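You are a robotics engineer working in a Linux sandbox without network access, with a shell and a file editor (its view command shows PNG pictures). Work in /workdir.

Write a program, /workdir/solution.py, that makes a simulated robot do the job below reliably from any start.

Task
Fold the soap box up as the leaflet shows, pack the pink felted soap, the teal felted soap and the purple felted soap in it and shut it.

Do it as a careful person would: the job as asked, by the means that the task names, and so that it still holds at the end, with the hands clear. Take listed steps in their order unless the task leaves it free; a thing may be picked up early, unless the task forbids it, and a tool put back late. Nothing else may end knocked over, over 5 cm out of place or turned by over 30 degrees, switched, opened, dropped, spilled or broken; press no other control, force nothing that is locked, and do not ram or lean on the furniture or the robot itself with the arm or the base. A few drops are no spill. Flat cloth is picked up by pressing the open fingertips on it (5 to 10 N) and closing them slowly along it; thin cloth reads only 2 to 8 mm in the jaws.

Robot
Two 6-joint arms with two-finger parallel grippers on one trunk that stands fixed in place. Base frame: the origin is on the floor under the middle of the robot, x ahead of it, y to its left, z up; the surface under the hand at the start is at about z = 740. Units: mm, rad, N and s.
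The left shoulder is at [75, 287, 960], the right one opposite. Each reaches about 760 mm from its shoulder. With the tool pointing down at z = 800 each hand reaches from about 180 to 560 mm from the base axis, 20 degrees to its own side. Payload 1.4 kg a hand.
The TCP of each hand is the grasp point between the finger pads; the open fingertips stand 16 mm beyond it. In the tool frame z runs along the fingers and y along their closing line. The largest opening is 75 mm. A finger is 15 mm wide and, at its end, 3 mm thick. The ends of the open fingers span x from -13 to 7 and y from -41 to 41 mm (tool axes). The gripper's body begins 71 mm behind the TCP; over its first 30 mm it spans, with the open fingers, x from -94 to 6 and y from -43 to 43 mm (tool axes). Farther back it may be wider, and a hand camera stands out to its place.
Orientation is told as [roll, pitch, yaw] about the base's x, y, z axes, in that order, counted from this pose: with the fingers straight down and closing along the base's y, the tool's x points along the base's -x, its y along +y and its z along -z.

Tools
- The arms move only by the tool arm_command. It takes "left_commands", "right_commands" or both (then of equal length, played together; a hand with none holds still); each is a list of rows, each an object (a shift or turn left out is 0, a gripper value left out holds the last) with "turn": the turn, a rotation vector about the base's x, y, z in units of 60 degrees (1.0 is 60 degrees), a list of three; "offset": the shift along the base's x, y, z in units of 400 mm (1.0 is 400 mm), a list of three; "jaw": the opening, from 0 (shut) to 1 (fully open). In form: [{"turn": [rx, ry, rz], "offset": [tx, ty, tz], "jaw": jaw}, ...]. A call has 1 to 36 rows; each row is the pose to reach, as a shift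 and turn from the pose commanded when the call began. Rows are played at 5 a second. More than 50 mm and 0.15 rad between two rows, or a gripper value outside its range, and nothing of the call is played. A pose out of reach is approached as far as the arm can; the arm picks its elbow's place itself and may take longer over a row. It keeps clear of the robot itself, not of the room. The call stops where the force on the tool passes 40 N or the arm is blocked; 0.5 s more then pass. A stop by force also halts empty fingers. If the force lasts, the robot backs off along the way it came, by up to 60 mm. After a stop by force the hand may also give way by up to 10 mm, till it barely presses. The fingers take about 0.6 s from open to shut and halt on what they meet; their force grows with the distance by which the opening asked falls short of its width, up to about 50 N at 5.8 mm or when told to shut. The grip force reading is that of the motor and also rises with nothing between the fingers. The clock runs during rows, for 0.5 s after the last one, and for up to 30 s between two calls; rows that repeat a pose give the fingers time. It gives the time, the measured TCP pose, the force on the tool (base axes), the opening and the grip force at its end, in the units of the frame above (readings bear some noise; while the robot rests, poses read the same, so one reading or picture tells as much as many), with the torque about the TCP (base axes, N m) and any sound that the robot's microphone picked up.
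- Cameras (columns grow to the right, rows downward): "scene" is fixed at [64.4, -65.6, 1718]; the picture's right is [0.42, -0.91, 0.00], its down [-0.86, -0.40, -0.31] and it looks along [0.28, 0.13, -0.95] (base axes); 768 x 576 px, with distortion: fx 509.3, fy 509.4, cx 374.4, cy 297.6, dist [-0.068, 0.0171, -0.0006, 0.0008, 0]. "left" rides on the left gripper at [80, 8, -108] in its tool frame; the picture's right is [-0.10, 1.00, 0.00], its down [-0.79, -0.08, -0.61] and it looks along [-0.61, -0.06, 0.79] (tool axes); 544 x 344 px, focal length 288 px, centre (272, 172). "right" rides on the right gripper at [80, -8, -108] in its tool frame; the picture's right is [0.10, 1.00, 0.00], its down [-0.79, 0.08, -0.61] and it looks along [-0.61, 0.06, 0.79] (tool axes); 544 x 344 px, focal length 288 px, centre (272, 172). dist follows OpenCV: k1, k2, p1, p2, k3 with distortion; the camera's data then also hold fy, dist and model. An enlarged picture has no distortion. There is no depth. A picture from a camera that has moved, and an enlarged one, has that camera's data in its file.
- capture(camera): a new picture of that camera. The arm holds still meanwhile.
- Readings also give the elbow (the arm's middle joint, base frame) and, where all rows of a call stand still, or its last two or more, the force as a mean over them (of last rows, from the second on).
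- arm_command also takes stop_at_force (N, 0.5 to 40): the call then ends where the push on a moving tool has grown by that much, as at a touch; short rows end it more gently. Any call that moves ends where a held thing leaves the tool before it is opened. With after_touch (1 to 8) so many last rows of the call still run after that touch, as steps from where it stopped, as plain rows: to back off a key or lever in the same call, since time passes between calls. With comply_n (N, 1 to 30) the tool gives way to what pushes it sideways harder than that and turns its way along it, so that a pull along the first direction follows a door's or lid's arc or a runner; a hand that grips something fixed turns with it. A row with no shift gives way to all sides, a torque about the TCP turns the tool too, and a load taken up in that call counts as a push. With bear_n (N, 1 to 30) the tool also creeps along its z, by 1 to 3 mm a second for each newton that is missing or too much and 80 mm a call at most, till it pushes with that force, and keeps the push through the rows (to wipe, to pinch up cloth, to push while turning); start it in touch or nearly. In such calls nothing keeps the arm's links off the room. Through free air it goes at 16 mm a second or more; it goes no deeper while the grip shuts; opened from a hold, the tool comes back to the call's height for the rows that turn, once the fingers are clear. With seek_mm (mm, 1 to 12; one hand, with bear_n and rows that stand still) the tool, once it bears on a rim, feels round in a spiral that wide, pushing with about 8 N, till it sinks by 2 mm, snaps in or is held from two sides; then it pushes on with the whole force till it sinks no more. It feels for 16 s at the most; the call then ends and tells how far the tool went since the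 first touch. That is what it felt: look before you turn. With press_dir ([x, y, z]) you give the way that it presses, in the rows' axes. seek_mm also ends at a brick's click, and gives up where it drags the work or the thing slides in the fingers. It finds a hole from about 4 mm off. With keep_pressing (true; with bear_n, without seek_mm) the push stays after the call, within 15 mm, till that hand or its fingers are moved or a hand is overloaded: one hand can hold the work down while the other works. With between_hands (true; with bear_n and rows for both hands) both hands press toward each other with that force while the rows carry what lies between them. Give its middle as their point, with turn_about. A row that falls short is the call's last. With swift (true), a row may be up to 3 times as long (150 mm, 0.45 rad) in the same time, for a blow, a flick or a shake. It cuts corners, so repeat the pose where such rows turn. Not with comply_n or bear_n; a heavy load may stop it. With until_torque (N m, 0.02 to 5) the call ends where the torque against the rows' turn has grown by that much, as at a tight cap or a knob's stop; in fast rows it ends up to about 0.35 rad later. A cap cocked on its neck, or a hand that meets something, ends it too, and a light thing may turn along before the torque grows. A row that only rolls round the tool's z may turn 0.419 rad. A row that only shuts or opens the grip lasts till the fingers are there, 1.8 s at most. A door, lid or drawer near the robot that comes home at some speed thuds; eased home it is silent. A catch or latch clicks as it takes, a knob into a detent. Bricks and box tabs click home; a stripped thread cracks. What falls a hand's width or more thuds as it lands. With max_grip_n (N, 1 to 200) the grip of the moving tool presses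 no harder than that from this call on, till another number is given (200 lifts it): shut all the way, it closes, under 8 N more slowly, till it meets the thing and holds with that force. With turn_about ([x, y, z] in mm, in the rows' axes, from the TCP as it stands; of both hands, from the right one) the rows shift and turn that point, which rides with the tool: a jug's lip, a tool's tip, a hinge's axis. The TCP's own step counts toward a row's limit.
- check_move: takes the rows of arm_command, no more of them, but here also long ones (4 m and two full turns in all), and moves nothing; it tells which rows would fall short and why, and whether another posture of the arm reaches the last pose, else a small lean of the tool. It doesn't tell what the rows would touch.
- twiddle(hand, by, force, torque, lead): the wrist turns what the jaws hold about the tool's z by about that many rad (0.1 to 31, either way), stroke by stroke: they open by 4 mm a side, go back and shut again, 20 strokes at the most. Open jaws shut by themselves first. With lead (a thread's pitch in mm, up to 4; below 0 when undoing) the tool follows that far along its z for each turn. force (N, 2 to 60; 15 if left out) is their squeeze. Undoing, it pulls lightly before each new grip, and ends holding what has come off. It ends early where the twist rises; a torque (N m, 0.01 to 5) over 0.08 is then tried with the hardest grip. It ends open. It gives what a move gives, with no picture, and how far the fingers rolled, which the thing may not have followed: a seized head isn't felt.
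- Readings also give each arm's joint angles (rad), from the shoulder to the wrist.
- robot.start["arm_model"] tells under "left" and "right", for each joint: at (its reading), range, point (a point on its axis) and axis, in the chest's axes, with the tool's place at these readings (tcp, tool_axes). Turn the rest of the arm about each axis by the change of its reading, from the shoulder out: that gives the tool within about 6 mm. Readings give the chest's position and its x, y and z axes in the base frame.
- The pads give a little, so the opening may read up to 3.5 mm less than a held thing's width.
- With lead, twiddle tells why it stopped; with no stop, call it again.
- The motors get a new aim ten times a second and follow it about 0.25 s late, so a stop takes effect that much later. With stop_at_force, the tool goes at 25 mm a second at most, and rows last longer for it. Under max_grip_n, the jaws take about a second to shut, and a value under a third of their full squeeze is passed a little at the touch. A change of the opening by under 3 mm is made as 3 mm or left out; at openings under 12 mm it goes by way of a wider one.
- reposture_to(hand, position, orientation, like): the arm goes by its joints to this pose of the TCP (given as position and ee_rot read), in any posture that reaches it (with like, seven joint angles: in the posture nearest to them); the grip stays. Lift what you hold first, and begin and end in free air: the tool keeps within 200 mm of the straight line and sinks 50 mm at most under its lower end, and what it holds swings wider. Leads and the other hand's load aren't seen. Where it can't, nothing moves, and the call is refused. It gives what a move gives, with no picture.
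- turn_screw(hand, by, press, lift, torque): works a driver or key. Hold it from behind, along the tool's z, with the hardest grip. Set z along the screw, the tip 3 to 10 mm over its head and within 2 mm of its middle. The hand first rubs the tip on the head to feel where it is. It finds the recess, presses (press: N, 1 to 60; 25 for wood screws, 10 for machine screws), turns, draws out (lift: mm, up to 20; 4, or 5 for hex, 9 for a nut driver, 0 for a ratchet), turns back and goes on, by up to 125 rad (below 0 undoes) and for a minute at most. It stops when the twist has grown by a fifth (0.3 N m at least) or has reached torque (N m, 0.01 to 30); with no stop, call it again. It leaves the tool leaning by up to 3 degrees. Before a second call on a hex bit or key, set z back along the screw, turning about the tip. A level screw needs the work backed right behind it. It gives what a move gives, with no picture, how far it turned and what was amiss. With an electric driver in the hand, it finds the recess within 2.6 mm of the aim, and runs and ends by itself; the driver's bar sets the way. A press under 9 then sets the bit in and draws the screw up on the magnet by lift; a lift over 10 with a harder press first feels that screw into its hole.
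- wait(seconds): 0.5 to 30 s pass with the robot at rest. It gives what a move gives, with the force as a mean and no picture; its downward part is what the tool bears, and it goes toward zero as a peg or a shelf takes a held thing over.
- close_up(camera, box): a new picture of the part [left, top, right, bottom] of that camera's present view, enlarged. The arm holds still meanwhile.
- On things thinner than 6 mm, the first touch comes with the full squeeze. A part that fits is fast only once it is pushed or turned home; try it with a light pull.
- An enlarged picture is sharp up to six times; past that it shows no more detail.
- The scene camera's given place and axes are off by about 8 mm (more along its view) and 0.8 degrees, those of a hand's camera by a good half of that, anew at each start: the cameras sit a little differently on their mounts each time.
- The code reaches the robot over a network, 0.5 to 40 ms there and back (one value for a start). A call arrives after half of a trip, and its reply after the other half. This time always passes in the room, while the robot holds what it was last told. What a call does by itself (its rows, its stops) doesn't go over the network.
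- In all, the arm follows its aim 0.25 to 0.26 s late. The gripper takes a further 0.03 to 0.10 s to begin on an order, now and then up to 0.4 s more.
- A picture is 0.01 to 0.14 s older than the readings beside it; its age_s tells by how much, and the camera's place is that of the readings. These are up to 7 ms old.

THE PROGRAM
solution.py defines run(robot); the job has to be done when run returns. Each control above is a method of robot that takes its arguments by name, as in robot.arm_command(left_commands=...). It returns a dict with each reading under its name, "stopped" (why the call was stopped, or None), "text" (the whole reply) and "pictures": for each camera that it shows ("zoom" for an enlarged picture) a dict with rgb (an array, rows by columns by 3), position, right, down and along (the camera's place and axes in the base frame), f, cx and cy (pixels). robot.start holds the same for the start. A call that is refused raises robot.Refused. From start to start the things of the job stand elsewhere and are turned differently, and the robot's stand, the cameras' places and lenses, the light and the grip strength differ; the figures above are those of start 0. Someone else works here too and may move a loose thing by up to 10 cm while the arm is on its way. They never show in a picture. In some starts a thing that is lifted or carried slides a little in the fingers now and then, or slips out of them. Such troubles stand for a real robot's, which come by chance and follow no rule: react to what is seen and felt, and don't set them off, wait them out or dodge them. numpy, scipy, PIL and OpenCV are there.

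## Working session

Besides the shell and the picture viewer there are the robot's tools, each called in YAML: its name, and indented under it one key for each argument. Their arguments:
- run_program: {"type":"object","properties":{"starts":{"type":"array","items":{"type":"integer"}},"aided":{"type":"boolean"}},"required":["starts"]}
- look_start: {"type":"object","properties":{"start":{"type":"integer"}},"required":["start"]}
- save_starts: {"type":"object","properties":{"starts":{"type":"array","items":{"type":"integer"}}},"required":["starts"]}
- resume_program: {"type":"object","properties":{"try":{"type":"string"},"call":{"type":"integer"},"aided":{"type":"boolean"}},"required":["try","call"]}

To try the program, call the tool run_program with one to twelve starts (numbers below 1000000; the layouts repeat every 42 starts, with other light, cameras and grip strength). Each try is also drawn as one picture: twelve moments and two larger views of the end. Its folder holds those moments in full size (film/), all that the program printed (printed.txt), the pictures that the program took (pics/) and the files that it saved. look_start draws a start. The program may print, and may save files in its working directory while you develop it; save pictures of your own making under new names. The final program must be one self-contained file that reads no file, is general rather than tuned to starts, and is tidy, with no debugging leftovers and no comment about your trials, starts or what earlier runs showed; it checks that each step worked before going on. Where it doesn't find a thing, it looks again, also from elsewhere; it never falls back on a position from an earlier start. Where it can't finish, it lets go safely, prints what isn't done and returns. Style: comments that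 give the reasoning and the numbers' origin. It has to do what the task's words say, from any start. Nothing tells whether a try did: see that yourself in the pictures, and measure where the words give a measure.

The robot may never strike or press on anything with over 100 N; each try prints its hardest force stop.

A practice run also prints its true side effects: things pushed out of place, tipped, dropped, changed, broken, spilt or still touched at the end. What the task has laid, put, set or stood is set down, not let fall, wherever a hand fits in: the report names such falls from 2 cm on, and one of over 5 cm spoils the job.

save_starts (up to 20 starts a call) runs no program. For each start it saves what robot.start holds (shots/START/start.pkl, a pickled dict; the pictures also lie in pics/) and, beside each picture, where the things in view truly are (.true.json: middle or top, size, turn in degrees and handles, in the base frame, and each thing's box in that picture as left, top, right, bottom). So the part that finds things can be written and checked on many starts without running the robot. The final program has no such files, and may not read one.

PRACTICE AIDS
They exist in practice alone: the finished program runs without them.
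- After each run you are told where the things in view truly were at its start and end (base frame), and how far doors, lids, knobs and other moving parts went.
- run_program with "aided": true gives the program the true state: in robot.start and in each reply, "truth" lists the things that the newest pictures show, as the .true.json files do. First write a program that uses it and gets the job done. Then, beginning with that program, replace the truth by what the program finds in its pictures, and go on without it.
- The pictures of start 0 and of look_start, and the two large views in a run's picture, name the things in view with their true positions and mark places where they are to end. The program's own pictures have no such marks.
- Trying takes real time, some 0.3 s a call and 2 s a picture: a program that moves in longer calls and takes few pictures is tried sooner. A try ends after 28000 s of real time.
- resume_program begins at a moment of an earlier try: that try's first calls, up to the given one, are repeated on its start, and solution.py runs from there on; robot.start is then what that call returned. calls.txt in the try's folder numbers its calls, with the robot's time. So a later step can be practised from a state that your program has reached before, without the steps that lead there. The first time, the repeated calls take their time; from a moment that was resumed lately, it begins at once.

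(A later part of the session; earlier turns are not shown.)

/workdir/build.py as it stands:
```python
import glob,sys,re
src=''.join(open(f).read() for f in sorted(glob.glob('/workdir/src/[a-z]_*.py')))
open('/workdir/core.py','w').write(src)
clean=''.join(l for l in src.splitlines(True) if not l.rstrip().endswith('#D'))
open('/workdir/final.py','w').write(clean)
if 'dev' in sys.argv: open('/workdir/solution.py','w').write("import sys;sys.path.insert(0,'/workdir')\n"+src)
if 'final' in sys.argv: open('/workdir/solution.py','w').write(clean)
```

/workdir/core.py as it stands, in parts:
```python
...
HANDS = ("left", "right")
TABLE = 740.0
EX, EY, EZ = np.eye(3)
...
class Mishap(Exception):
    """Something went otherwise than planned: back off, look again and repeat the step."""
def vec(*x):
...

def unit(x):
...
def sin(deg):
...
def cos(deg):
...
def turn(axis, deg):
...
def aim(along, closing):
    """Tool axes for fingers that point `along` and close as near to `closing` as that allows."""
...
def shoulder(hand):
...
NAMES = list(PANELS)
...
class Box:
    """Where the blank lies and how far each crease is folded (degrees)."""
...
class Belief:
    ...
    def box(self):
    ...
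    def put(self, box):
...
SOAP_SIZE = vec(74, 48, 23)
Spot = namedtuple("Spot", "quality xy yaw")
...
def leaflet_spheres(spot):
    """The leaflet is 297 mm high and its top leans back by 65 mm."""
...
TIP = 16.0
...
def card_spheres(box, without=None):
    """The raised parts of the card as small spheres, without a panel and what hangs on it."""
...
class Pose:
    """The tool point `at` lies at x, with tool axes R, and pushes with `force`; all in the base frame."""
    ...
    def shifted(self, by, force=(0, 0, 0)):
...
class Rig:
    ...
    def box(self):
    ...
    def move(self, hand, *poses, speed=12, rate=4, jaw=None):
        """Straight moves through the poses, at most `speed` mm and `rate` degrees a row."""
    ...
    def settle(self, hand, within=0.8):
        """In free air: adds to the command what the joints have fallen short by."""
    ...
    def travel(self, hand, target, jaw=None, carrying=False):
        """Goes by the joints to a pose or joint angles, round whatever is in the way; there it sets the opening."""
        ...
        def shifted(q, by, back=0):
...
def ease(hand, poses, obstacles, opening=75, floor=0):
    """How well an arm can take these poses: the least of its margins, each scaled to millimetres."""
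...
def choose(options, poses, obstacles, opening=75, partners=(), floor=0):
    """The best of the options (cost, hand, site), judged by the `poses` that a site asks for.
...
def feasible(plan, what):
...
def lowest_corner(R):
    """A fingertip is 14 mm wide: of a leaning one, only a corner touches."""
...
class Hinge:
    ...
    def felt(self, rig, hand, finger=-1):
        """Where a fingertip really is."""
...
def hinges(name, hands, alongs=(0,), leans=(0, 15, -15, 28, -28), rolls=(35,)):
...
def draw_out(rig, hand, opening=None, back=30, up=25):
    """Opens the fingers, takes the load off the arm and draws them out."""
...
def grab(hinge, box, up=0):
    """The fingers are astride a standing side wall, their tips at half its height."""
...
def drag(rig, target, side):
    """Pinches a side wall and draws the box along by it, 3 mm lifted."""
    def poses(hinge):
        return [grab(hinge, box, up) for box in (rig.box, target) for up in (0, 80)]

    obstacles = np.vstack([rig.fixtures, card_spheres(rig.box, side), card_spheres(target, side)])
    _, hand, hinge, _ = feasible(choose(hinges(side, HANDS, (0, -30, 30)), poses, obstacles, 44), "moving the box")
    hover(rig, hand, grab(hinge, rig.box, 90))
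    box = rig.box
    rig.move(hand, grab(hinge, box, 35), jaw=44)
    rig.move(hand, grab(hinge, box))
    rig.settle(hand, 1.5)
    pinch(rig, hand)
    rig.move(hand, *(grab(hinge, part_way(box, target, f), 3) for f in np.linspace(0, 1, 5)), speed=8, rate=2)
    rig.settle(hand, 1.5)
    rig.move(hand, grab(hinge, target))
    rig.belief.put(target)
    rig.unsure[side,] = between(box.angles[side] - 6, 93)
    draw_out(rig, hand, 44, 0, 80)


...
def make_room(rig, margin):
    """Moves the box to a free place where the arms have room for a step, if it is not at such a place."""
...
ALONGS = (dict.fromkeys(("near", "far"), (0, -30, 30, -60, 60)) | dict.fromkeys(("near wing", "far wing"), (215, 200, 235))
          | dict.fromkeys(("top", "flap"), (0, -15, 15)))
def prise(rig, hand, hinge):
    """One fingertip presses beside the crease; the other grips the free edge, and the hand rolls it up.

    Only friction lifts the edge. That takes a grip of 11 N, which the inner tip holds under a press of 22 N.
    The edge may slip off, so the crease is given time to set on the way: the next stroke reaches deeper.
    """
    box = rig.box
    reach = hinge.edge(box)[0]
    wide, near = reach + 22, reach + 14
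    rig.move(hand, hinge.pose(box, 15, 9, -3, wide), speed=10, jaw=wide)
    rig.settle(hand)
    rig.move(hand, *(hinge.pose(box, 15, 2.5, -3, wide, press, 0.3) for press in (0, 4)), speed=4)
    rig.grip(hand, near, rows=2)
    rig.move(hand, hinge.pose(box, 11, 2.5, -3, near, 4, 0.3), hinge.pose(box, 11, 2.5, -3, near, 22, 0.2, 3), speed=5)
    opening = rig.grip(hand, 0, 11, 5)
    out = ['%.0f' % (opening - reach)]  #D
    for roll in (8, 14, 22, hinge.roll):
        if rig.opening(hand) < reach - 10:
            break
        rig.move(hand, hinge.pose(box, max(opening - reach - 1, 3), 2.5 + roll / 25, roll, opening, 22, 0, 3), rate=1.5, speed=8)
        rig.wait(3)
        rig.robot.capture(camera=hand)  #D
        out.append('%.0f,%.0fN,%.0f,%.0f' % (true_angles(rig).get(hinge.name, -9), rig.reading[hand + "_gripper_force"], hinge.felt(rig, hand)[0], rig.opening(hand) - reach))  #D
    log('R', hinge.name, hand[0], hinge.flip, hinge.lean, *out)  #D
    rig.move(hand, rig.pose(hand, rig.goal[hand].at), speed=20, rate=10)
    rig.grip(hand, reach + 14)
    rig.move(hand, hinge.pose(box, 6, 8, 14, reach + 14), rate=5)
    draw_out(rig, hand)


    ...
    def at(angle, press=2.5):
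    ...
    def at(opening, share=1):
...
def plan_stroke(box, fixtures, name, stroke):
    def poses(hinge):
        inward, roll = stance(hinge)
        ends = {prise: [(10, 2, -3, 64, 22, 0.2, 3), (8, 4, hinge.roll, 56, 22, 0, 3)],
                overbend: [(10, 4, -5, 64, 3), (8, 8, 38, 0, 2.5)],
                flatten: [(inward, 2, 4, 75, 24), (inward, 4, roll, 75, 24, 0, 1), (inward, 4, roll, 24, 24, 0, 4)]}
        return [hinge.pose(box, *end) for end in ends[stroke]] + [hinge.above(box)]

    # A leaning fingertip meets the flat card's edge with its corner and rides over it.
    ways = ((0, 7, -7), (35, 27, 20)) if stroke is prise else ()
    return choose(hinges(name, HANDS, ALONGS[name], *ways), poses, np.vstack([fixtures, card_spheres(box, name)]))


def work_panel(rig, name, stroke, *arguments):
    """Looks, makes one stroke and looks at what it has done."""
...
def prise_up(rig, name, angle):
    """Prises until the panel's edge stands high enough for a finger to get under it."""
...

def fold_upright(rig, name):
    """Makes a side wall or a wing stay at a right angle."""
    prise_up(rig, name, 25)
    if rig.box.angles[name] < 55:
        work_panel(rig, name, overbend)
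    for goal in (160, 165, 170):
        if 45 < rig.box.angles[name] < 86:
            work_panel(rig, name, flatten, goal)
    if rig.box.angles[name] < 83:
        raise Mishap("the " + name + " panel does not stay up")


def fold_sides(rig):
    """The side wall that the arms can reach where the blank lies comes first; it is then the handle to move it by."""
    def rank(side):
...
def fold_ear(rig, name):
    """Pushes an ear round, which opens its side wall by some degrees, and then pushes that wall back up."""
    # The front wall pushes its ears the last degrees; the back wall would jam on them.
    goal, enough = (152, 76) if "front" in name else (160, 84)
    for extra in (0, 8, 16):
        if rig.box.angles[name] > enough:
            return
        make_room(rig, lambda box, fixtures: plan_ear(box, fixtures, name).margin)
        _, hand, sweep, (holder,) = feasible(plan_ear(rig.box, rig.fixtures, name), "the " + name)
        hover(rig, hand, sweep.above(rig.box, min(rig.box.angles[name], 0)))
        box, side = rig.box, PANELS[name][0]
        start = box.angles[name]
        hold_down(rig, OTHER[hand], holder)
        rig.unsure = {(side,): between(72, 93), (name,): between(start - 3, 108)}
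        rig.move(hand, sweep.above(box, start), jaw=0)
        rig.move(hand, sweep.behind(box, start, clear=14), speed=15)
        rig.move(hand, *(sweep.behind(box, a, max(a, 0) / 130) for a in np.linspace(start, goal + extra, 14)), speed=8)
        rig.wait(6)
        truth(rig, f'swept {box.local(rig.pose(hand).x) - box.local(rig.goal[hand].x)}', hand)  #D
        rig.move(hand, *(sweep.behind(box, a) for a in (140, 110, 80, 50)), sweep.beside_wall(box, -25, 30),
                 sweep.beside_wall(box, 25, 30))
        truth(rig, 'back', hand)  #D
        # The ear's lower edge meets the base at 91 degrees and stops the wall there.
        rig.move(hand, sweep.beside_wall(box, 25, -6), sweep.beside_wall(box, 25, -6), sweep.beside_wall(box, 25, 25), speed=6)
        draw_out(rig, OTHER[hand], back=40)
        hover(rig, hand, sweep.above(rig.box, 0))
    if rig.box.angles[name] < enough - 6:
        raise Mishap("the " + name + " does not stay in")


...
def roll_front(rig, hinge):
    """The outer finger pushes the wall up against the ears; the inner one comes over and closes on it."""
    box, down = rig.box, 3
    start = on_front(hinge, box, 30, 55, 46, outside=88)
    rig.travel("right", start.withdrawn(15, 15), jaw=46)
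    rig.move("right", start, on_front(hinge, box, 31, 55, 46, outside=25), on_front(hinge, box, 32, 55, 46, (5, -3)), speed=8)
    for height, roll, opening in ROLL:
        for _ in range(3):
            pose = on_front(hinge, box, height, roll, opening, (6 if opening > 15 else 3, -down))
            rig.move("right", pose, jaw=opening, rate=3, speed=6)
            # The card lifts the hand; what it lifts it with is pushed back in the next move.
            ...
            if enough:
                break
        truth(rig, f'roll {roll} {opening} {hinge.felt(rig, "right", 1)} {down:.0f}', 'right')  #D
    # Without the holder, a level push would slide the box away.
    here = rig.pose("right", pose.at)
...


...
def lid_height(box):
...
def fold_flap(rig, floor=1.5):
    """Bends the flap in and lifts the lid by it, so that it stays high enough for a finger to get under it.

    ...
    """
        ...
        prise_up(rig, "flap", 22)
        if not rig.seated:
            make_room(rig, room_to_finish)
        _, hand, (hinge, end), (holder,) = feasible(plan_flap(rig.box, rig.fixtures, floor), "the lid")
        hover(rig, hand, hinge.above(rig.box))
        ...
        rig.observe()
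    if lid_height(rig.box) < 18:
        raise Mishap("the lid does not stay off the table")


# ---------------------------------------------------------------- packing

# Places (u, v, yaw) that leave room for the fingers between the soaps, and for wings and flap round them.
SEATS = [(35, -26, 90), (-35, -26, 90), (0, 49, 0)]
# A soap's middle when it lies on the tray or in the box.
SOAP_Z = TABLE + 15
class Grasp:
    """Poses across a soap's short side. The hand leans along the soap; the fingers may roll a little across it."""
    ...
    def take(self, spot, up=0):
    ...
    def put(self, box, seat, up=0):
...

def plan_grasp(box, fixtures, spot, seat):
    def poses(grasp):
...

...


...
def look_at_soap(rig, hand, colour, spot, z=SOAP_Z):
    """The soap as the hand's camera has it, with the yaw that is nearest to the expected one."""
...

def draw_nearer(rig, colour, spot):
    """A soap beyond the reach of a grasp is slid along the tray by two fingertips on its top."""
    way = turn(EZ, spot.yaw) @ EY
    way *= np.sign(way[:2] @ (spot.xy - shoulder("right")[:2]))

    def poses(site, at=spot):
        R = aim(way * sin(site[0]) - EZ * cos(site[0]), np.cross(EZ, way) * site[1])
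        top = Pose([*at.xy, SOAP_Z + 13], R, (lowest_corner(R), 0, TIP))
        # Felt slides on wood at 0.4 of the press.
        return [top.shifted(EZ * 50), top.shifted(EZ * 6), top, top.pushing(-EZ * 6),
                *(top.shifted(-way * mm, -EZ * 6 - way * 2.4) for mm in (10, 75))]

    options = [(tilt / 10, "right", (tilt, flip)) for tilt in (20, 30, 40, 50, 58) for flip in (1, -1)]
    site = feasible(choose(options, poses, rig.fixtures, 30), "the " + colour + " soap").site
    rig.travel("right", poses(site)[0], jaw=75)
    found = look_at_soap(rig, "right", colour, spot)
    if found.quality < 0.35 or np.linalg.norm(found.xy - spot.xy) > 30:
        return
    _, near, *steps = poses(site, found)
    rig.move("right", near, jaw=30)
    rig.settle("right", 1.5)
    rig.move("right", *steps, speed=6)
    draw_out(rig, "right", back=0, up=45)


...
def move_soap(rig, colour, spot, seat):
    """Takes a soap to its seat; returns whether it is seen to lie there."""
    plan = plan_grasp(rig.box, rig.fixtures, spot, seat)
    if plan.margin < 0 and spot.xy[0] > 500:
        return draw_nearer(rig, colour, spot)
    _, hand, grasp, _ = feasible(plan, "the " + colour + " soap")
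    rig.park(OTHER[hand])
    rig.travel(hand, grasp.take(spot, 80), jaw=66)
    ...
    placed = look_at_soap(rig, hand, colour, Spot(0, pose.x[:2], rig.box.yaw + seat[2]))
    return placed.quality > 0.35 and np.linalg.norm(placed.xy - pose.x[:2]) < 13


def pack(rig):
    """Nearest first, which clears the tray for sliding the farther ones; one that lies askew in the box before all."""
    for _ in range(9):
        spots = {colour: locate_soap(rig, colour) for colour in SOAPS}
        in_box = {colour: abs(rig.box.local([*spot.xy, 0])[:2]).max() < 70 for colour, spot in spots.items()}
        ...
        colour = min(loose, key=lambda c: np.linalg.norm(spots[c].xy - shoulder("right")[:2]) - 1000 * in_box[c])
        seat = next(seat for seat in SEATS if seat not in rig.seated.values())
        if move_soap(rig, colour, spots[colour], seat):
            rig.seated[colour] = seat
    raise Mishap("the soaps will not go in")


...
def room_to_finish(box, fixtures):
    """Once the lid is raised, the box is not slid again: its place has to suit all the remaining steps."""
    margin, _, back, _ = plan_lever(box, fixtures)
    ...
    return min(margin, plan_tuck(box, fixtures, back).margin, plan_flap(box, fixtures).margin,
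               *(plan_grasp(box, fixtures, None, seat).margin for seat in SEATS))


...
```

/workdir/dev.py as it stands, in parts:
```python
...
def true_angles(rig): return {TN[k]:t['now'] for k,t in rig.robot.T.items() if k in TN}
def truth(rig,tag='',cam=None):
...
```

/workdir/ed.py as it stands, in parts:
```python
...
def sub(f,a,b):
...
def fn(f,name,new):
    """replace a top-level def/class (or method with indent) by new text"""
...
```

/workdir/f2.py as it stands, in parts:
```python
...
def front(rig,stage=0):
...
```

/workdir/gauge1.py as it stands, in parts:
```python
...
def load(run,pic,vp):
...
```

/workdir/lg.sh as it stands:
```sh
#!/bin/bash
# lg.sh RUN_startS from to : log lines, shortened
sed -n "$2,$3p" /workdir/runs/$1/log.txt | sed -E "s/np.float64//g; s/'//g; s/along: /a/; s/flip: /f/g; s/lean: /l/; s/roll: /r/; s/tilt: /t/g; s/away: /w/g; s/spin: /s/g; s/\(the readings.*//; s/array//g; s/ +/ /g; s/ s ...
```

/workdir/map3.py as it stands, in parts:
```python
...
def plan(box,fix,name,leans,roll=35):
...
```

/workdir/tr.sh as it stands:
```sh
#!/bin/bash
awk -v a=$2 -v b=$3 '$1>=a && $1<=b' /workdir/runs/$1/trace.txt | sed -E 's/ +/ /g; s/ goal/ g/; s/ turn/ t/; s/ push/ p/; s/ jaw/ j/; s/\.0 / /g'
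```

```bash
cd /workdir; ./lg.sh 092_start7 1 70 130
```

```text
STEP 8 the near wing
P near wing 15.4 left {a215, f-1, l0, r35}
745 461 122 -4 0.88 | (452 116 -5) flap=41 back=6 FBE=92 NBE=97 far=91 near=90 top=85 inner=94
R near wing l -1 0 13 15,11N,9,11 23,8N,7,10 33,11N,7,9 48,7N,3,5
773 459 121 -5 NW=23 0.89 | (452 114 -7) NW=24
P near wing 12.0 left {a215, f-1, l0, r35}
R near wing l -1 0 10 39,13N,8,8 47,7N,7,7 57,9N,4,3 71,8N,1,-0
800 459 119 -6 NW=38 0.89 | (452 113 -8) NW=39
802 459 116 -6 0.88 | (452 113 -8) 
room 41 4.9 22 (([460., 200.]), 0.0)
plan moving the box 35.5 left {a0, f1, l0, r35}
806 459 115 -6 0.87 | (452 113 -8) front=89
821 459 193 -0 near=88 0.87 | (456 195 -1) lid=-2 back=8
P near wing 4.9 left {a215, f1, l-28, r35}
824 460 200 -0 0.87 | (456 195 -1) 
 TEXT 830 [stopped in row 7 (left hand): the held thing left the tool]
842 460 200 -1 NW=72 0.88 | (455 193 -3) NW=72
P near wing 27.8 left {a215, f-1, l0, r35}
845 460 199 -2 0.88 | (455 193 -3) 
854 flat [36.6 3.3] [21.9 10. ] (455 194 -3 tilt 7) lid=0 NW=163
860 459 199 -2 NW=98 0.89 | (455 193 -3) NW=98
KEEP s8 call 860 cpu 7
STEP 9 the far wing
P far wing 4.6 left {a200, f1, l7, r35}
863 460 198 -2 0.87 | (455 193 -3) 
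R far wing l 1 7 12 13,12N,9,10 0,40N,8,-39
885 447 200 -2 FW=6 0.88 | (442 195 -4) 
887 448 199 -2 0.88 | (442 195 -4) 
room 4 8.6 22 (([460., 125.]), 0.0)
plan moving the box 22.4 left {a0, f1, l0, r35}
891 448 198 -2 0.87 | (442 195 -4) 
906 462 127 0 near=88 0.88 | (453 123 -1) 
P far wing 6.7 left {a235, f1, l7, r35}
909 460 128 0 0.88 | (453 123 -1) 
R far wing l 1 7 9 12,14N,7,9 0,32N,7,-38
931 459 128 0 FW=1 0.87 | (452 124 -1) 
P far wing 12.1 left {a235, f1, l7, r35}
R far wing l 1 7 11 14,12N,8,10 0,40N,7,-38
953 452 129 0 FW=0 0.88 | (446 125 -1) 
P far wing 14.4 left {a215, f1, l0, r35}
R far wing l 1 0 13 16,14N,9,12 23,10N,8,11 33,9N,5,9 37,8N,5,-4
981 442 124 0 FW=24 0.88 | (435 123 -1) FW=20
983 442 124 0 0.87 | (435 123 -1) 
room 14 8.9 22 (([460., 170.]), 0.0)
plan moving the box 18.0 left {a0, f1, l0, r35}
987 442 123 0 0.86 | (435 123 -1) 
1000 459 166 -0 near=88 0.88 | (454 168 -1) lid=-2
P far wing 8.9 left {a200, f-1, l28, r35}
1003 459 171 -0 0.87 | (454 168 -1) 
1019 462 175 1 FW=52 0.86 | (456 170 -1) FW=55
P far wing 15.0 left {a215, f1, l15, r35}
1022 462 173 1 0.84 | (456 170 -1) 
1032 flat [31.9 5.4] [12. 15.] (424 160 3 tilt 9) lid=0 FW=40
1038 481 170 4 FW=78 0.20 | (422 162 2) FW=42
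MISHAP 1038 the box is not as expected
1043 429 157 3 FW=40 0.43 | (422 162 2) 
find_box 0.8 [428. 168.] 3
1045 426 154 3 FW=42 0.86 | (422 162 2) 
1046 426 154 3 0.86 | (422 162 2) 
room 18 8.9 22 (([460., 185.]), 0.0)
plan moving the box 33.7 left {a0, f-1, l0, r35}
1050 424 155 3 0.83 | (422 162 2) NFE=90
1063 458 190 0 near=88 0.83 | (454 190 -1) 
P far wing 1.8 left {a200, f1, l0, r35}
1066 460 193 0 0.88 | (454 190 -1) 
1082 457 194 1 FW=71 0.88 | (450 191 0) lid=-2 FW=71
P far wing 15.0 left {a215, f1, l15, r35}
1085 457 195 2 0.85 | (450 191 0) 
1092 flat [36. 2.1] [20.4 9.4] (450 192 1 tilt 8) lid=0 FW=162
1098 454 196 2 FW=96 0.85 | (449 190 1) FW=96
```

```bash
cd /workdir; ./tr.sh 092_start7 1023 1034; ./tr.sh 092_start7 1086 1093; ./lg.sh 092_start7 71 90 130; ls runs/092_start7/pics | tail -70 | grep png | tr '\n' ' '; sed -n '1030,1034p' runs/092_start7/calls.txt
```

```text
1023 flatten l g 43 215 9 off 1.3 -2.4 -0.7 t 0 -0.2 0.2 F 0 0 0 p -0.1 0.4 0.1 j 75/74.6 0N |3|
1028 flatten l g 43 215 2.5 off -2.7 -1.6 -6.6 t -0.8 0.4 0.4 F 0 0 -24 p -0.2 -0.4 -22.2 j 75/74.2 0N |23|
1029 flatten l g 43 215 4 off -2.4 -0.5 -7.6 t -0.9 0.7 0.3 F -1 0 -24 p -2.5 -1.1 -20.8 j 75/73.6 0N |19|
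1030 flatten l g 43 215 4 off 9.6 -7.2 1 t -2.9 -1.8 -1.2 F -4 0 -24 p -4.5 0.3 -23.2 j 18/22.1 20N |22|
1033 flatten l g 43 215 4 off -10.7 -6.8 -9.5 t -1.5 2.8 -0.4 F -0.6 0 -14.4 p -0.5 0.7 -13.1 j 69/68.3 0N |16|
1034 flatten l g 43 215 5 off -1.5 -4.7 -1.6 t -0.2 0.1 -0.3 F 0 0 0 p 0.3 0.9 -0.1 j 75/74.9 0N |4|
1086 flatten l g 43 215 9 off 0.1 -0.6 0.6 t -0 0.2 0.1 F 0 0 0 p 0 0.2 -0.3 j 75/74.9 0N |2|
1088 flatten l g 43 215 2.5 off -1.8 0.7 -4.8 t -0.1 -0.1 0.3 F 0 0 -24 p -0.1 -0.6 -22.5 j 75/74.9 0N |24|
1089 flatten l g 43 215 4 off 0.2 -0.1 -4.4 t -0.4 -0.3 0.4 F -1 0 -24 p -2.1 -0.9 -21.7 j 75/73.9 0N |20|
1090 flatten l g 43 215 4 off 4.4 -0.7 -3 t -0.7 -1.1 -0.2 F -4 0 -24 p -5.9 -1.3 -20.8 j 18/17.2 0N |21|
1093 flatten l g 43 215 4 off -2.7 -3.7 -6.4 t -1 0.8 -0.4 F -0.6 0 -14.4 p -1.3 -0.1 -12.4 j 69/67.7 0N |14|
KEEP s9 call 1098 cpu 23
STEP 10 the flap
1100 453 186 2 0.88 | (449 190 1) 
room 1 13.7 22 (([460., 125.]), -4.0)
plan moving the box 34.8 left {a0, f1, l0, r35}
1104 454 185 1 0.87 | (449 190 1) 
1119 457 126 -4 near=88 0.88 | (453 130 -5) 
P lid 13.7 left [{a0, f1, l-15, r35}, [55, 6.875, 43.875]] {t30, w-90, s150}
1122 458 130 -4 0.89 | (453 130 -5) 
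1143 lid up (453 130 -5) flap=72 lid=6
1150 460 136 -4 back=10 lid=-2 flap=76 0.88 | (454 130 -5) flap=75 lid=-1
KEEP s10 call 1150 cpu 27
853_left.png 856_left.png 862_zoom.png 863_left.png 865_zoom.png 866_scene.png 868_zoom.png 869_left.png 884_zoom.png 886_zoom.png 887_left.png 904_zoom.png 905_left.png 907_zoom.png 908_left.png 918_left.png 923_zoom.png 924_left.png 926_zoom.png 927_left.png 939_left.png 942_left.png 948_zoom.png 949_left.png 951_zoom.png 952_scene.png 954_zoom.png 955_left.png 970_zoom.png 972_zoom.png 973_left.png 985_left.png 988_left.png 994_zoom.png 995_left.png 1030 1882.4 s arm_command
1031 1893.0 s wait
1032 1893.0 s capture
1033 1895.8 s arm_command
1034 1898.4 s arm_command
```

```bash
cd /workdir; python3 - <<'E'
from ed import *
fn('f','fold_upright','''
def fold_upright(rig, name):
    """Makes a side wall or a wing stay at a right angle. Under 65 degrees, flattening would meet it edge on."""
    goal = 160
    for _ in range(6):
        if rig.box.angles[name] < 65:
            prise_up(rig, name, 25)
            work_panel(rig, name, overbend)
        elif rig.box.angles[name] < 86 and goal <= 170:
            work_panel(rig, name, flatten, goal)
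            goal += 5
    if rig.box.angles[name] < 83:
        raise Mishap("the " + name + " panel does not stay up")
''')
sub('f','''    ways = ((0, 7, -7), (35, 27, 20)) if stroke is prise else ()
    return choose(hinges(name, HANDS, ALONGS[name], *ways), poses, np.vstack([fixtures, card_spheres(box, name)]))''','''    options = hinges(name, HANDS, ALONGS[name], *(((0, 7, -7), (35, 27, 20)) if stroke is prise else ()))
    options = [(cost + 9 * bool(stroke is prise and hinge.lean), hand, hinge) for cost, hand, hinge in options]
    return choose(options, poses, np.vstack([fixtures, card_spheres(box, name)]))''')
E
python3 build.py dev
cat > t.py <<'E'
import json,core,numpy as np
from core import *
for xy,yaw in [((638,-172),-84),((686,-262),93),((679,-150),87),((742,-239),96),((720,-239),96),((705,-239),96),((691,-259),-103)]:
    spot=Spot(1,vec(*xy),yaw)
    way = turn(EZ, spot.yaw) @ EY
    way *= np.sign(way[:2] @ (spot.xy - shoulder("right")[:2]))
    out=[]
    for beyond,z in ((42,16),(20,26),(0,28)):
      for tilt in (30,40,48,56,62):
        best=[]
        for flip in (1,-1):
            R = aim(way * sin(tilt) - EZ * cos(tilt), np.cross(EZ, way) * flip)
            p=Pose([*(spot.xy+way[:2]*beyond),TABLE+z],R,(lowest_corner(R),0,TIP))
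            best.append(ease('right',[p,p.shifted(EZ*25),p.shifted(-way*80)],np.zeros((0,4)),30)[0])
        out.append('%d/%d'%tuple(max(b,-99) for b in best))
      out.append('|')
    print(xy,*out)
E
python3 t.py
```

```text
(638, -172) -99/-99 44/-99 23/-99 1/-99 -15/-99 | -4/-99 54/-99 33/-99 11/-99 -5/-99 | 76/-99 56/-99 35/-99 13/-99 -3/-99 |
(686, -262) -99/-99 -99/-99 23/-99 1/-99 -15/-99 | -99/-99 45/-99 33/-99 11/-99 -5/-99 | -99/-99 56/-99 35/-99 13/-99 -3/-99 |
(679, -150) -99/-99 -99/-99 23/-99 1/-99 -15/-99 | -99/-99 -99/-99 33/-99 11/-99 -5/-99 | -99/-99 56/-99 35/-99 13/-99 -3/-99 |
(742, -239) -99/-99 -99/-99 -99/-99 -99/-99 -15/-99 | -99/-99 -99/-99 -99/-99 11/-99 -5/-99 | -99/-99 -99/-99 23/-99 13/-99 -3/-99 |
(720, -239) -99/-99 -99/-99 -99/-99 1/-99 -15/-99 | -99/-99 -99/-99 33/-99 11/-99 -5/-99 | -99/-99 -99/-99 35/-99 13/-99 -3/-99 |
(705, -239) -99/-99 -99/-99 -4/-99 1/-99 -15/-99 | -99/-99 -99/-99 33/-99 11/-99 -5/-99 | -99/-99 41/-99 35/-99 13/-99 -3/-99 |
(691, -259) -99/-99 -99/-99 23/-99 1/-99 -15/-99 | -99/-99 -4/-99 33/-99 11/-99 -5/-99 | -99/-99 56/-99 35/-99 13/-99 -3/-99 |
```

```bash
cd /workdir; cat > t.py <<'E'
import json,core,numpy as np
from core import *
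for xy,yaw in [((638,-172),-84),((627,-147),-85),((654,-150),-97),((686,-262),93),((679,-150),87),((742,-239),96),((691,-259),-103)]:
    spot=Spot(1,vec(*xy),yaw)
    way = turn(EZ, spot.yaw) @ EY
    way *= np.sign(way[:2] @ (spot.xy - shoulder("right")[:2]))
    out=[]
    for beyond,z in ((42,16),(34,19)):
      for tilt in (36,44,50,56,62):
        best=[]
        for flip in (1,-1):
            R = aim(way * sin(tilt) - EZ * cos(tilt), way * flip)
            p=Pose([*(spot.xy+way[:2]*beyond),TABLE+z],R)
            best.append(ease('right',[p,p.shifted(EZ*25),p.shifted(-way*80)],np.zeros((0,4)),0)[0])
        out.append('%d/%d'%tuple(max(b,-99) for b in best))
      out.append('|')
    print(xy,*out)
E
python3 t.py; ls runs/091_start7/pics/*.png | tail -30 | xargs -n1 basename | tr '\n' ' '
```

```text
(638, -172) 54/54 46/46 36/36 26/26 16/16 | 57/57 49/49 39/39 29/29 19/19 |
(627, -147) 54/54 46/46 36/36 26/26 16/16 | 57/57 49/49 39/39 29/29 19/19 |
(654, -150) 26/11 30/46 35/36 26/26 16/16 | 25/43 29/49 34/39 29/29 19/19 |
(686, -262) 54/54 46/46 36/36 26/26 16/16 | 57/57 49/49 39/39 29/29 19/19 |
(679, -150) 44/-99 46/46 36/36 26/26 16/16 | 43/-99 46/49 39/39 29/29 19/19 |
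(742, -239) -99/-99 -99/-99 -4/8 26/26 16/16 | -99/-99 -99/-99 39/39 29/29 19/19 |
(691, -259) 44/-99 46/46 36/36 26/26 16/16 | 43/-99 46/49 39/39 29/29 19/19 |
875_left.png 877_zoom.png 878_left.png 889_left.png 894_zoom.png 895_left.png 905_left.png 910_zoom.png 911_left.png 913_zoom.png 914_left.png 926_left.png 929_left.png 932_left.png 935_left.png 941_zoom.png 942_left.png 954_left.png 957_left.png 960_left.png 963_left.png 969_zoom.png 970_left.png 972_zoom.png 973_scene.png 975_zoom.png 976_left.png 987_zoom.png 989_zoom.png 990_left.png 
```

```bash
cd /workdir; python3 - <<'E'
from ed import *
fn('g','plan_grasp','''
def plan_grasp(box, fixtures, spot, seat, hands=HANDS):
    """A grasp that suits where a soap lies and its seat, or the one of them that is given."""
    def poses(grasp):
        return [pose for up in (0, 80) for pose in (spot and grasp.take(spot, up), seat and grasp.put(box, seat, up)) if pose]

    options = [(abs(lean) / 6 + (abs(a) + abs(b)) / 3 + 4 * (hand == "left"), hand, Grasp(flip, lean, (a, b), turned))
               for hand, flip, lean, a, b, turned in itertools.product(
                   hands, (1, -1), (0, 12, -12, 24, -24, 34, -34), (0, 8, -8), (0, 8, -8), (0, 180))]
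    # The baskets on the bench are 50 mm high.
    return choose(options, poses, np.vstack([fixtures, card_spheres(box)]), 62, floor=48)
''')
fn('g','draw_nearer','''
def draw_nearer(rig, colour, spot):
    """The shut fingers hook a soap that is too far for a grasp: pressed from above, it would take the tray along."""
    way, out = turn(EZ, spot.yaw) @ EY, vec(*spot.xy - shoulder("right")[:2], 0)
    way = way * np.sign(way @ out) if abs(way @ unit(out)) > 0.8 else unit(out)

    def poses(site, at=spot):
        R = aim(way * sin(site[0]) - EZ * cos(site[0]), way * site[1])
        behind = Pose(vec(*at.xy, SOAP_Z - 1) + way * 38, R)
        # A grasp reaches 550 mm from the shoulder.
        return [behind.shifted(EZ * 60), behind.shifted(EZ * 24), behind, behind.shifted(way * min(525 - way @ out, -40))]

    options = [(tilt / 10, "right", (tilt, flip)) for tilt in (30, 37, 44, 51, 58) for flip in (1, -1)]
    site = feasible(choose(options, poses, rig.fixtures, 0), "the " + colour + " soap").site
    rig.travel("right", poses(site)[0], jaw=0)
    found = look_at_soap(rig, "right", colour, spot)
    if found.quality < 0.3 or np.linalg.norm(found.xy - spot.xy) > 30:
        return
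    for pose in poses(site, found)[1:]:
        rig.move("right", pose, speed=6)
        rig.settle("right", 1.5)
    rig.move("right", pose.shifted(way * 8 + EZ * 10), pose.shifted(way * 8 + EZ * 50))
''')
sub('g','''    plan = plan_grasp(rig.box, rig.fixtures, spot, seat)
    if plan.margin < 0 and spot.xy[0] > 500:
        return draw_nearer(rig, colour, spot)
    _, hand, grasp, _ = feasible(plan, "the " + colour + " soap")
''','''    _, hand, grasp, _ = feasible(plan_grasp(rig.box, rig.fixtures, spot, seat), "the " + colour + " soap")
''')
sub('g','''        seat = next(seat for seat in SEATS if seat not in rig.seated.values())
        if move_soap(rig, colour, spots[colour], seat):
            rig.seated[colour] = seat
''','''        spot, seat = spots[colour], next(seat for seat in SEATS if seat not in rig.seated.values())
        if spot.xy[0] > 520 and plan_grasp(rig.box, rig.fixtures, spot, None).margin < 6:
            draw_nearer(rig, colour, spot)
        elif not in_box[colour] and seat == SEATS[0] and plan_grasp(rig.box, rig.fixtures, spot, seat).margin < 6:
            # The right hand does not reach the back seat: the left one takes the soap on from the front.
            move_soap(rig, colour, spot, SEATS[2])
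        elif move_soap(rig, colour, spot, seat):
            rig.seated[colour] = seat
''')
sub('g','''SEATS = [(35, -26, 90), (-35, -26, 90), (0, 49, 0)]''','''SEATS = [(0, 49, 0), (35, -26, 90), (-35, -26, 90)]''')
sub('g','''    for _ in range(9):
        spots''','''    for _ in range(12):
        spots''')
sub('g','''               *(plan_grasp(box, fixtures, None, seat).margin for seat in SEATS))''','''               *(plan_grasp(box, fixtures, None, seat, ["right"]).margin - 4 for seat in SEATS[1:]))''')
sub('g','''placed.quality > 0.35''','''placed.quality > 0.28''')
E
python3 build.py dev
cat > t.py <<'E'
import json,core,numpy as np
from core import *
A={n:90 for n in NAMES[1:] if n not in('back','lid','flap')}|{'back':8,'flap':40}
F=leaflet_spheres(Spot(0,(720,200),0))
for x in (340,385,430,460,490,520):
    o=[]
    for y in (30,70,110,150,190):
        b=Box((x,y),-4,A)
        o.append('%3d,%3d,%3d;%3d'%(*(max(-99,plan_grasp(b,F,None,s,['right']).margin) for s in SEATS),max(-99,room_to_finish(b,F))))
    print(x,' | '.join(o))
E
time python3 t.py; python3 - <<'E'
import json
for s in (10,13,15,37,28):
    print(s,[(t['name'],[int(x) for x in t['centre'][:2]]) for t in json.load(open(f'/workdir/shots/{s}/pics/000_scene.true.json'))['things'] if 'soap box ' not in t['name'] and 'felted' not in t['name']])
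E
```

```text
340  19, 19, 19; 13 |  20, 19, 19; 13 |  18, 20, 19; 13 |  12, 18, 20; 13 | -99, 18, 18; 11
385  20, 19, 19; 13 |  18, 20, 19; 13 |  12, 18, 20; 13 |   0, 18, 20; 13 | -99, 12, 18;  8
430  18, 20, 19; 13 |  12, 18, 14; 10 |   0, 18, 20; 13 | -41, 12, 18;  8 | -99,  3, 10;-99
460  18, 18, 19; 13 |  12, 18, 20; 13 |  -7, 12, 18;  8 | -41,  3, 18;  0 | -99,-99,  2;-99
490  12, 13, 20;  9 |   0, 12, 18;  8 | -99,  3, 18;  0 | -99,-99, 10;-99 | -99,-99,  3;-99
520   0, 12, 18;  8 | -99,  3, 18;  0 | -99,-99, 10;-99 | -99,-99,  3;-99 | -99,-99,-99;-99
10 [('soap box', [384, 286]), ('soap tray', [361, -46])]
13 [('soap box', [420, 207])]
15 [('soap box', [345, 225])]
37 [('soap box', [422, 200]), ('leaflet', [650, 205])]
28 [('soap box', [393, 34])]
real	0m9.928s
user	0m10.010s
sys	0m0.072s
```

```bash
cd /workdir; echo '{"resume":"092/s10","step":11}' > cfg.json
```

```text
(no output)
```

resume_program:
  try: "092_start7"
  call: 1150
  aided: true

```text
start 7: the program ran to its end; ended at 2197 s after 83 calls; force stops 0; side effects: none; picture: runs/093_start7/film.png
truly, at the start (base frame, mm): soap box middle [487.0, 129.0, 741.0], turned 32.0 degrees; pink felted soap middle [469.0, -190.0, 755.0], turned -84.0 degrees; soap box inside top [486.0, 131.0, 743.0], turned 32.0 degrees; teal felted soap middle [554.0, -181.0, 755.0], turned -84.0 degrees; purple felted soap middle [638.0, -172.0, 755.0], turned -84.0 degrees; soap box left back ear middle [336.0, 164.0, 741.0], turned to 0.0 degrees (shut 90.0, open 0.0); soap box left side middle [394.0, 71.0, 741.0], turned to 0.0 degrees (shut 90.0, open 0.0); soap box left lid wing middle [286.0, 261.0, 741.0], turned to 0.0 degrees (shut 90.0, open 0.0); soap box back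 wall middle [428.0, 223.0, 741.0], turned to -0.0 degrees (shut 90.0, open 0.0); soap box lid middle [373.0, 312.0, 741.0], turned to -0.0 degrees (shut 90.0, open 0.0); soap box left front ear middle [453.0, -24.0, 741.0], turned to -0.0 degrees (shut 90.0, open 0.0); soap box front wall middle [546.0, 36.0, 741.0], turned to -0.0 degrees (shut 90.0, open 0.0); soap box right back ear middle [522.0, 281.0, 741.0], turned to 0.0 degrees (shut 90.0, open 0.0); soap box wall top middle [560.0, 13.0, 741.0], turned to -0.0 degrees (shut 90.0, open 0.0); soap box lid flap middle [319.0, 397.0, 741.0], turned to 0.0 degrees (shut 90.0, open 0.0); soap box right side middle [580.0, 188.0, 741.0], turned to -0.0 degrees (shut 90.0, open 0.0)
truly, at the end (base frame, mm): soap box middle [502.0, 89.0, 741.0], turned 18.0 degrees; pink felted soap middle [492.0, 136.0, 754.0], turned 18.0 degrees; soap box inside top [502.0, 91.0, 743.0], turned 18.0 degrees; teal felted soap middle [554.0, -181.0, 755.0], turned -84.0 degrees; purple felted soap middle [638.0, -172.0, 755.0], turned -84.0 degrees; soap box lid flap middle [406.0, 384.0, 771.0], turned to 36.6 degrees (shut 90.0, open 0.0); soap box left lid wing middle [359.0, 270.0, 771.0], turned to 96.1 degrees (shut 90.0, open 0.0); soap box lid middle [436.0, 293.0, 753.0], turned to -2.4 degrees (shut 90.0, open 0.0); soap box right lid wing middle [530.0, 327.0, 756.0], turned to 10.6 degrees (shut 90.0, open 0.0)
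truly, parts that move: soap box left back ear turns from 90 (shut) to 0 (open) degrees: 0 at the start, 0 to 96.8 on the way, 96.5 at the end; soap box left side turns from 90 (shut) to 0 (open) degrees: 0 at the start, 0 to 90.7 on the way, 90 at the end; soap box left lid wing turns from 90 (shut) to 0 (open) degrees: 0 at the start, 0 to 161.5 on the way, 96.1 at the end; soap box back wall turns from 90 (shut) to 0 (open) degrees: -0 at the start, -0 to 9.2 on the way, 6.5 at the end; soap box lid turns from 90 (shut) to 0 (open) degrees: -0 at the start, -2.5 to -0 on the way, -2.4 at the end; soap box left front ear turns from 90 (shut) to 0 (open) degrees: -0 at the start, -0 to 89.6 on the way, 89.6 at the end; soap box front wall turns from 90 (shut) to 0 (open) degrees: -0 at the start, -0 to 89.4 on the way, 89.4 at the end; soap box right back ear turns from 90 (shut) to 0 (open) degrees: 0 at the start, 0 to 91.5 on the way, 91.2 at the end
```

```bash
cd /workdir; ./lg.sh 093_start7 1 30 170; for r in 091 092 093; do echo $r; sed -n '659p;660p;700p;742p;743p;1150p' runs/${r}_start7/calls.txt; done; cat runs/093_start7/printed.txt | head
```

```text
STEP 11 packing the soaps
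P pink soap 18.7 right {f1, l-24, rolls: (0, 0), turned: 0}
 soap pink 63.3 [ 486. -176.] 95.0 expected [ 485. -181.] 95.0 [([469.0, -190.0, 755.0], -84.0)]
1162 478 115 -5 !flap=76 !FW=96 0.12 | (510 95 21) flap=37 NW=96 lid=-2 FW=11 NFE=90 top=85 front=89 inner=94 near=91 far=90 NBE=96 back=5 FBE=91
MISHAP 1171 the box is not as expected
1176 477 107 3 !flap=76 !FW=96 0.16 | (510 95 21) 
find_box 0.7 [516. 104.] 21
1178 518 102 23 !flap=76 !FW=96 0.66 | (510 95 21) 
P pink soap 10.8 right {f1, l-24, rolls: (0, -8), turned: 0}
 soap pink 62.1 [ 484. -175.] 95.0 expected [ 482. -179.] 95.0 [([467.0, -188.0, 755.0], -86.0)]
1194 516 100 23 !flap=76 !FW=96 0.58 | (510 95 21) 
 soap pink 74.7 [502.9 54.8] 112.5 expected [500.9 61.8] 112.9 [([495.0, 53.0, 830.0], -68.0)]
 soap pink 65.1 [484. 68.2] 112.5 expected [494. 62.2] 112.9 [([476.0, 57.0, 754.0], -68.0)]
P pink soap 19.7 left {f-1, l12, rolls: (0, 0), turned: 180}
 soap pink 73.0 [482. 52.] 112.5 expected [485. 63.] 112.5 [([476.0, 57.0, 754.0], -68.0)]
1219 510 90 20 !flap=76 !FW=96 0.71 | (502 89 18) 
 soap pink 72.5 [494. 146.8] 20.0 expected [496. 148.8] 19.6 [([490.0, 145.0, 829.0], 22.0)]
 soap pink 80.3 [497. 134.3] 20.0 expected [494. 136.3] 19.6 [([492.0, 136.0, 754.0], 18.0)]
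P teal soap -1000 None None
MISHAP 1233 the arms have no room for the teal soap
GIVEUP the arms have no room for the teal soap
091
659 1234.4 s capture
660 1239.0 s arm_command
700 1299.8 s capture
742 1381.5 s capture
743 1385.1 s arm_command
1150 2170.2 s arm_command
092
659 1234.4 s capture
660 1239.0 s arm_command
700 1299.8 s capture
742 1381.5 s capture
743 1384.7 s arm_command
1150 2111.9 s close_up
093
659 1234.4 s capture
660 1239.0 s arm_command
700 1299.8 s capture
742 1381.5 s capture
743 1384.7 s arm_command
1150 2091.5 s close_up
```

```bash
cd /workdir; python3 - <<'E'
from ed import *
sub('f','''    obstacles = np.vstack([rig.fixtures, card_spheres(rig.box, side), card_spheres(target, side)])
    _, hand, hinge, _ = feasible(choose(hinges(side, HANDS, (0, -30, 30)), poses, obstacles, 44), "moving the box")''','''    # Packed soaps lie 26 mm from the wall.
    opening = 28 if rig.seated else 44
    obstacles = np.vstack([rig.fixtures, card_spheres(rig.box, side), card_spheres(target, side)])
    _, hand, hinge, _ = feasible(choose(hinges(side, HANDS, (0, -30, 30)), poses, obstacles, opening), "moving the box")''')
sub('f','''grab(hinge, box, 35), jaw=44)''','''grab(hinge, box, 35), jaw=opening)''')
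sub('f','''    draw_out(rig, hand, 44, 0, 80)''','''    draw_out(rig, hand, opening, 0, 80)''')
sub('f','''        rig.robot.capture(camera=hand)  #D
        out.append('%.0f,%.0fN,%.0f,%.0f' % (true_angles(rig).get(hinge.name, -9), rig.reading[hand + "_gripper_force"], hinge.felt(rig, hand)[0], rig.opening(hand) - reach))  #D
''','''        out.append('%.0fN,%.0f,%.0f' % (rig.reading[hand + "_gripper_force"], hinge.felt(rig, hand)[0], rig.opening(hand) - reach))  #D
''')
sub('f','''        if not rig.seated:
            make_room(rig, room_to_finish)
''','''        make_room(rig, room_to_finish)
''')
sub('f','''        truth(rig, 'back', hand)  #D
''','')
sub('f','''        truth(rig, f'roll {roll} {opening} {hinge.felt(rig, "right", 1)} {down:.0f}', 'right')  #D
''','''        truth(rig, f'roll {roll} {opening} {hinge.felt(rig, "right", 1)} {down:.0f}', 'right' if opening in (39, 20, 10) else None)  #D
''')
sub('g','''    """Once the lid is raised, the box is not slid again: its place has to suit all the remaining steps."""''','''    """The margin of a place for all that remains once the wings are up."""''')
sub('g','''    for _ in range(12):
        spots''','''    for _ in range(12):
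        make_room(rig, room_to_finish)
        spots''')
sub('g','''        if lid_height(rig.box) < 18:
            fold_flap(rig, SOAP_SIZE[2] + 2)
''','''        if lid_height(rig.box) < 18:
            fold_flap(rig, SOAP_SIZE[2] + 2)
        if rig.box.angles["back"] < 45:
            make_room(rig, room_to_finish)
''')
E
python3 build.py dev; echo '{"attempts":3}' > cfg.json
```

```text
(no output)
```

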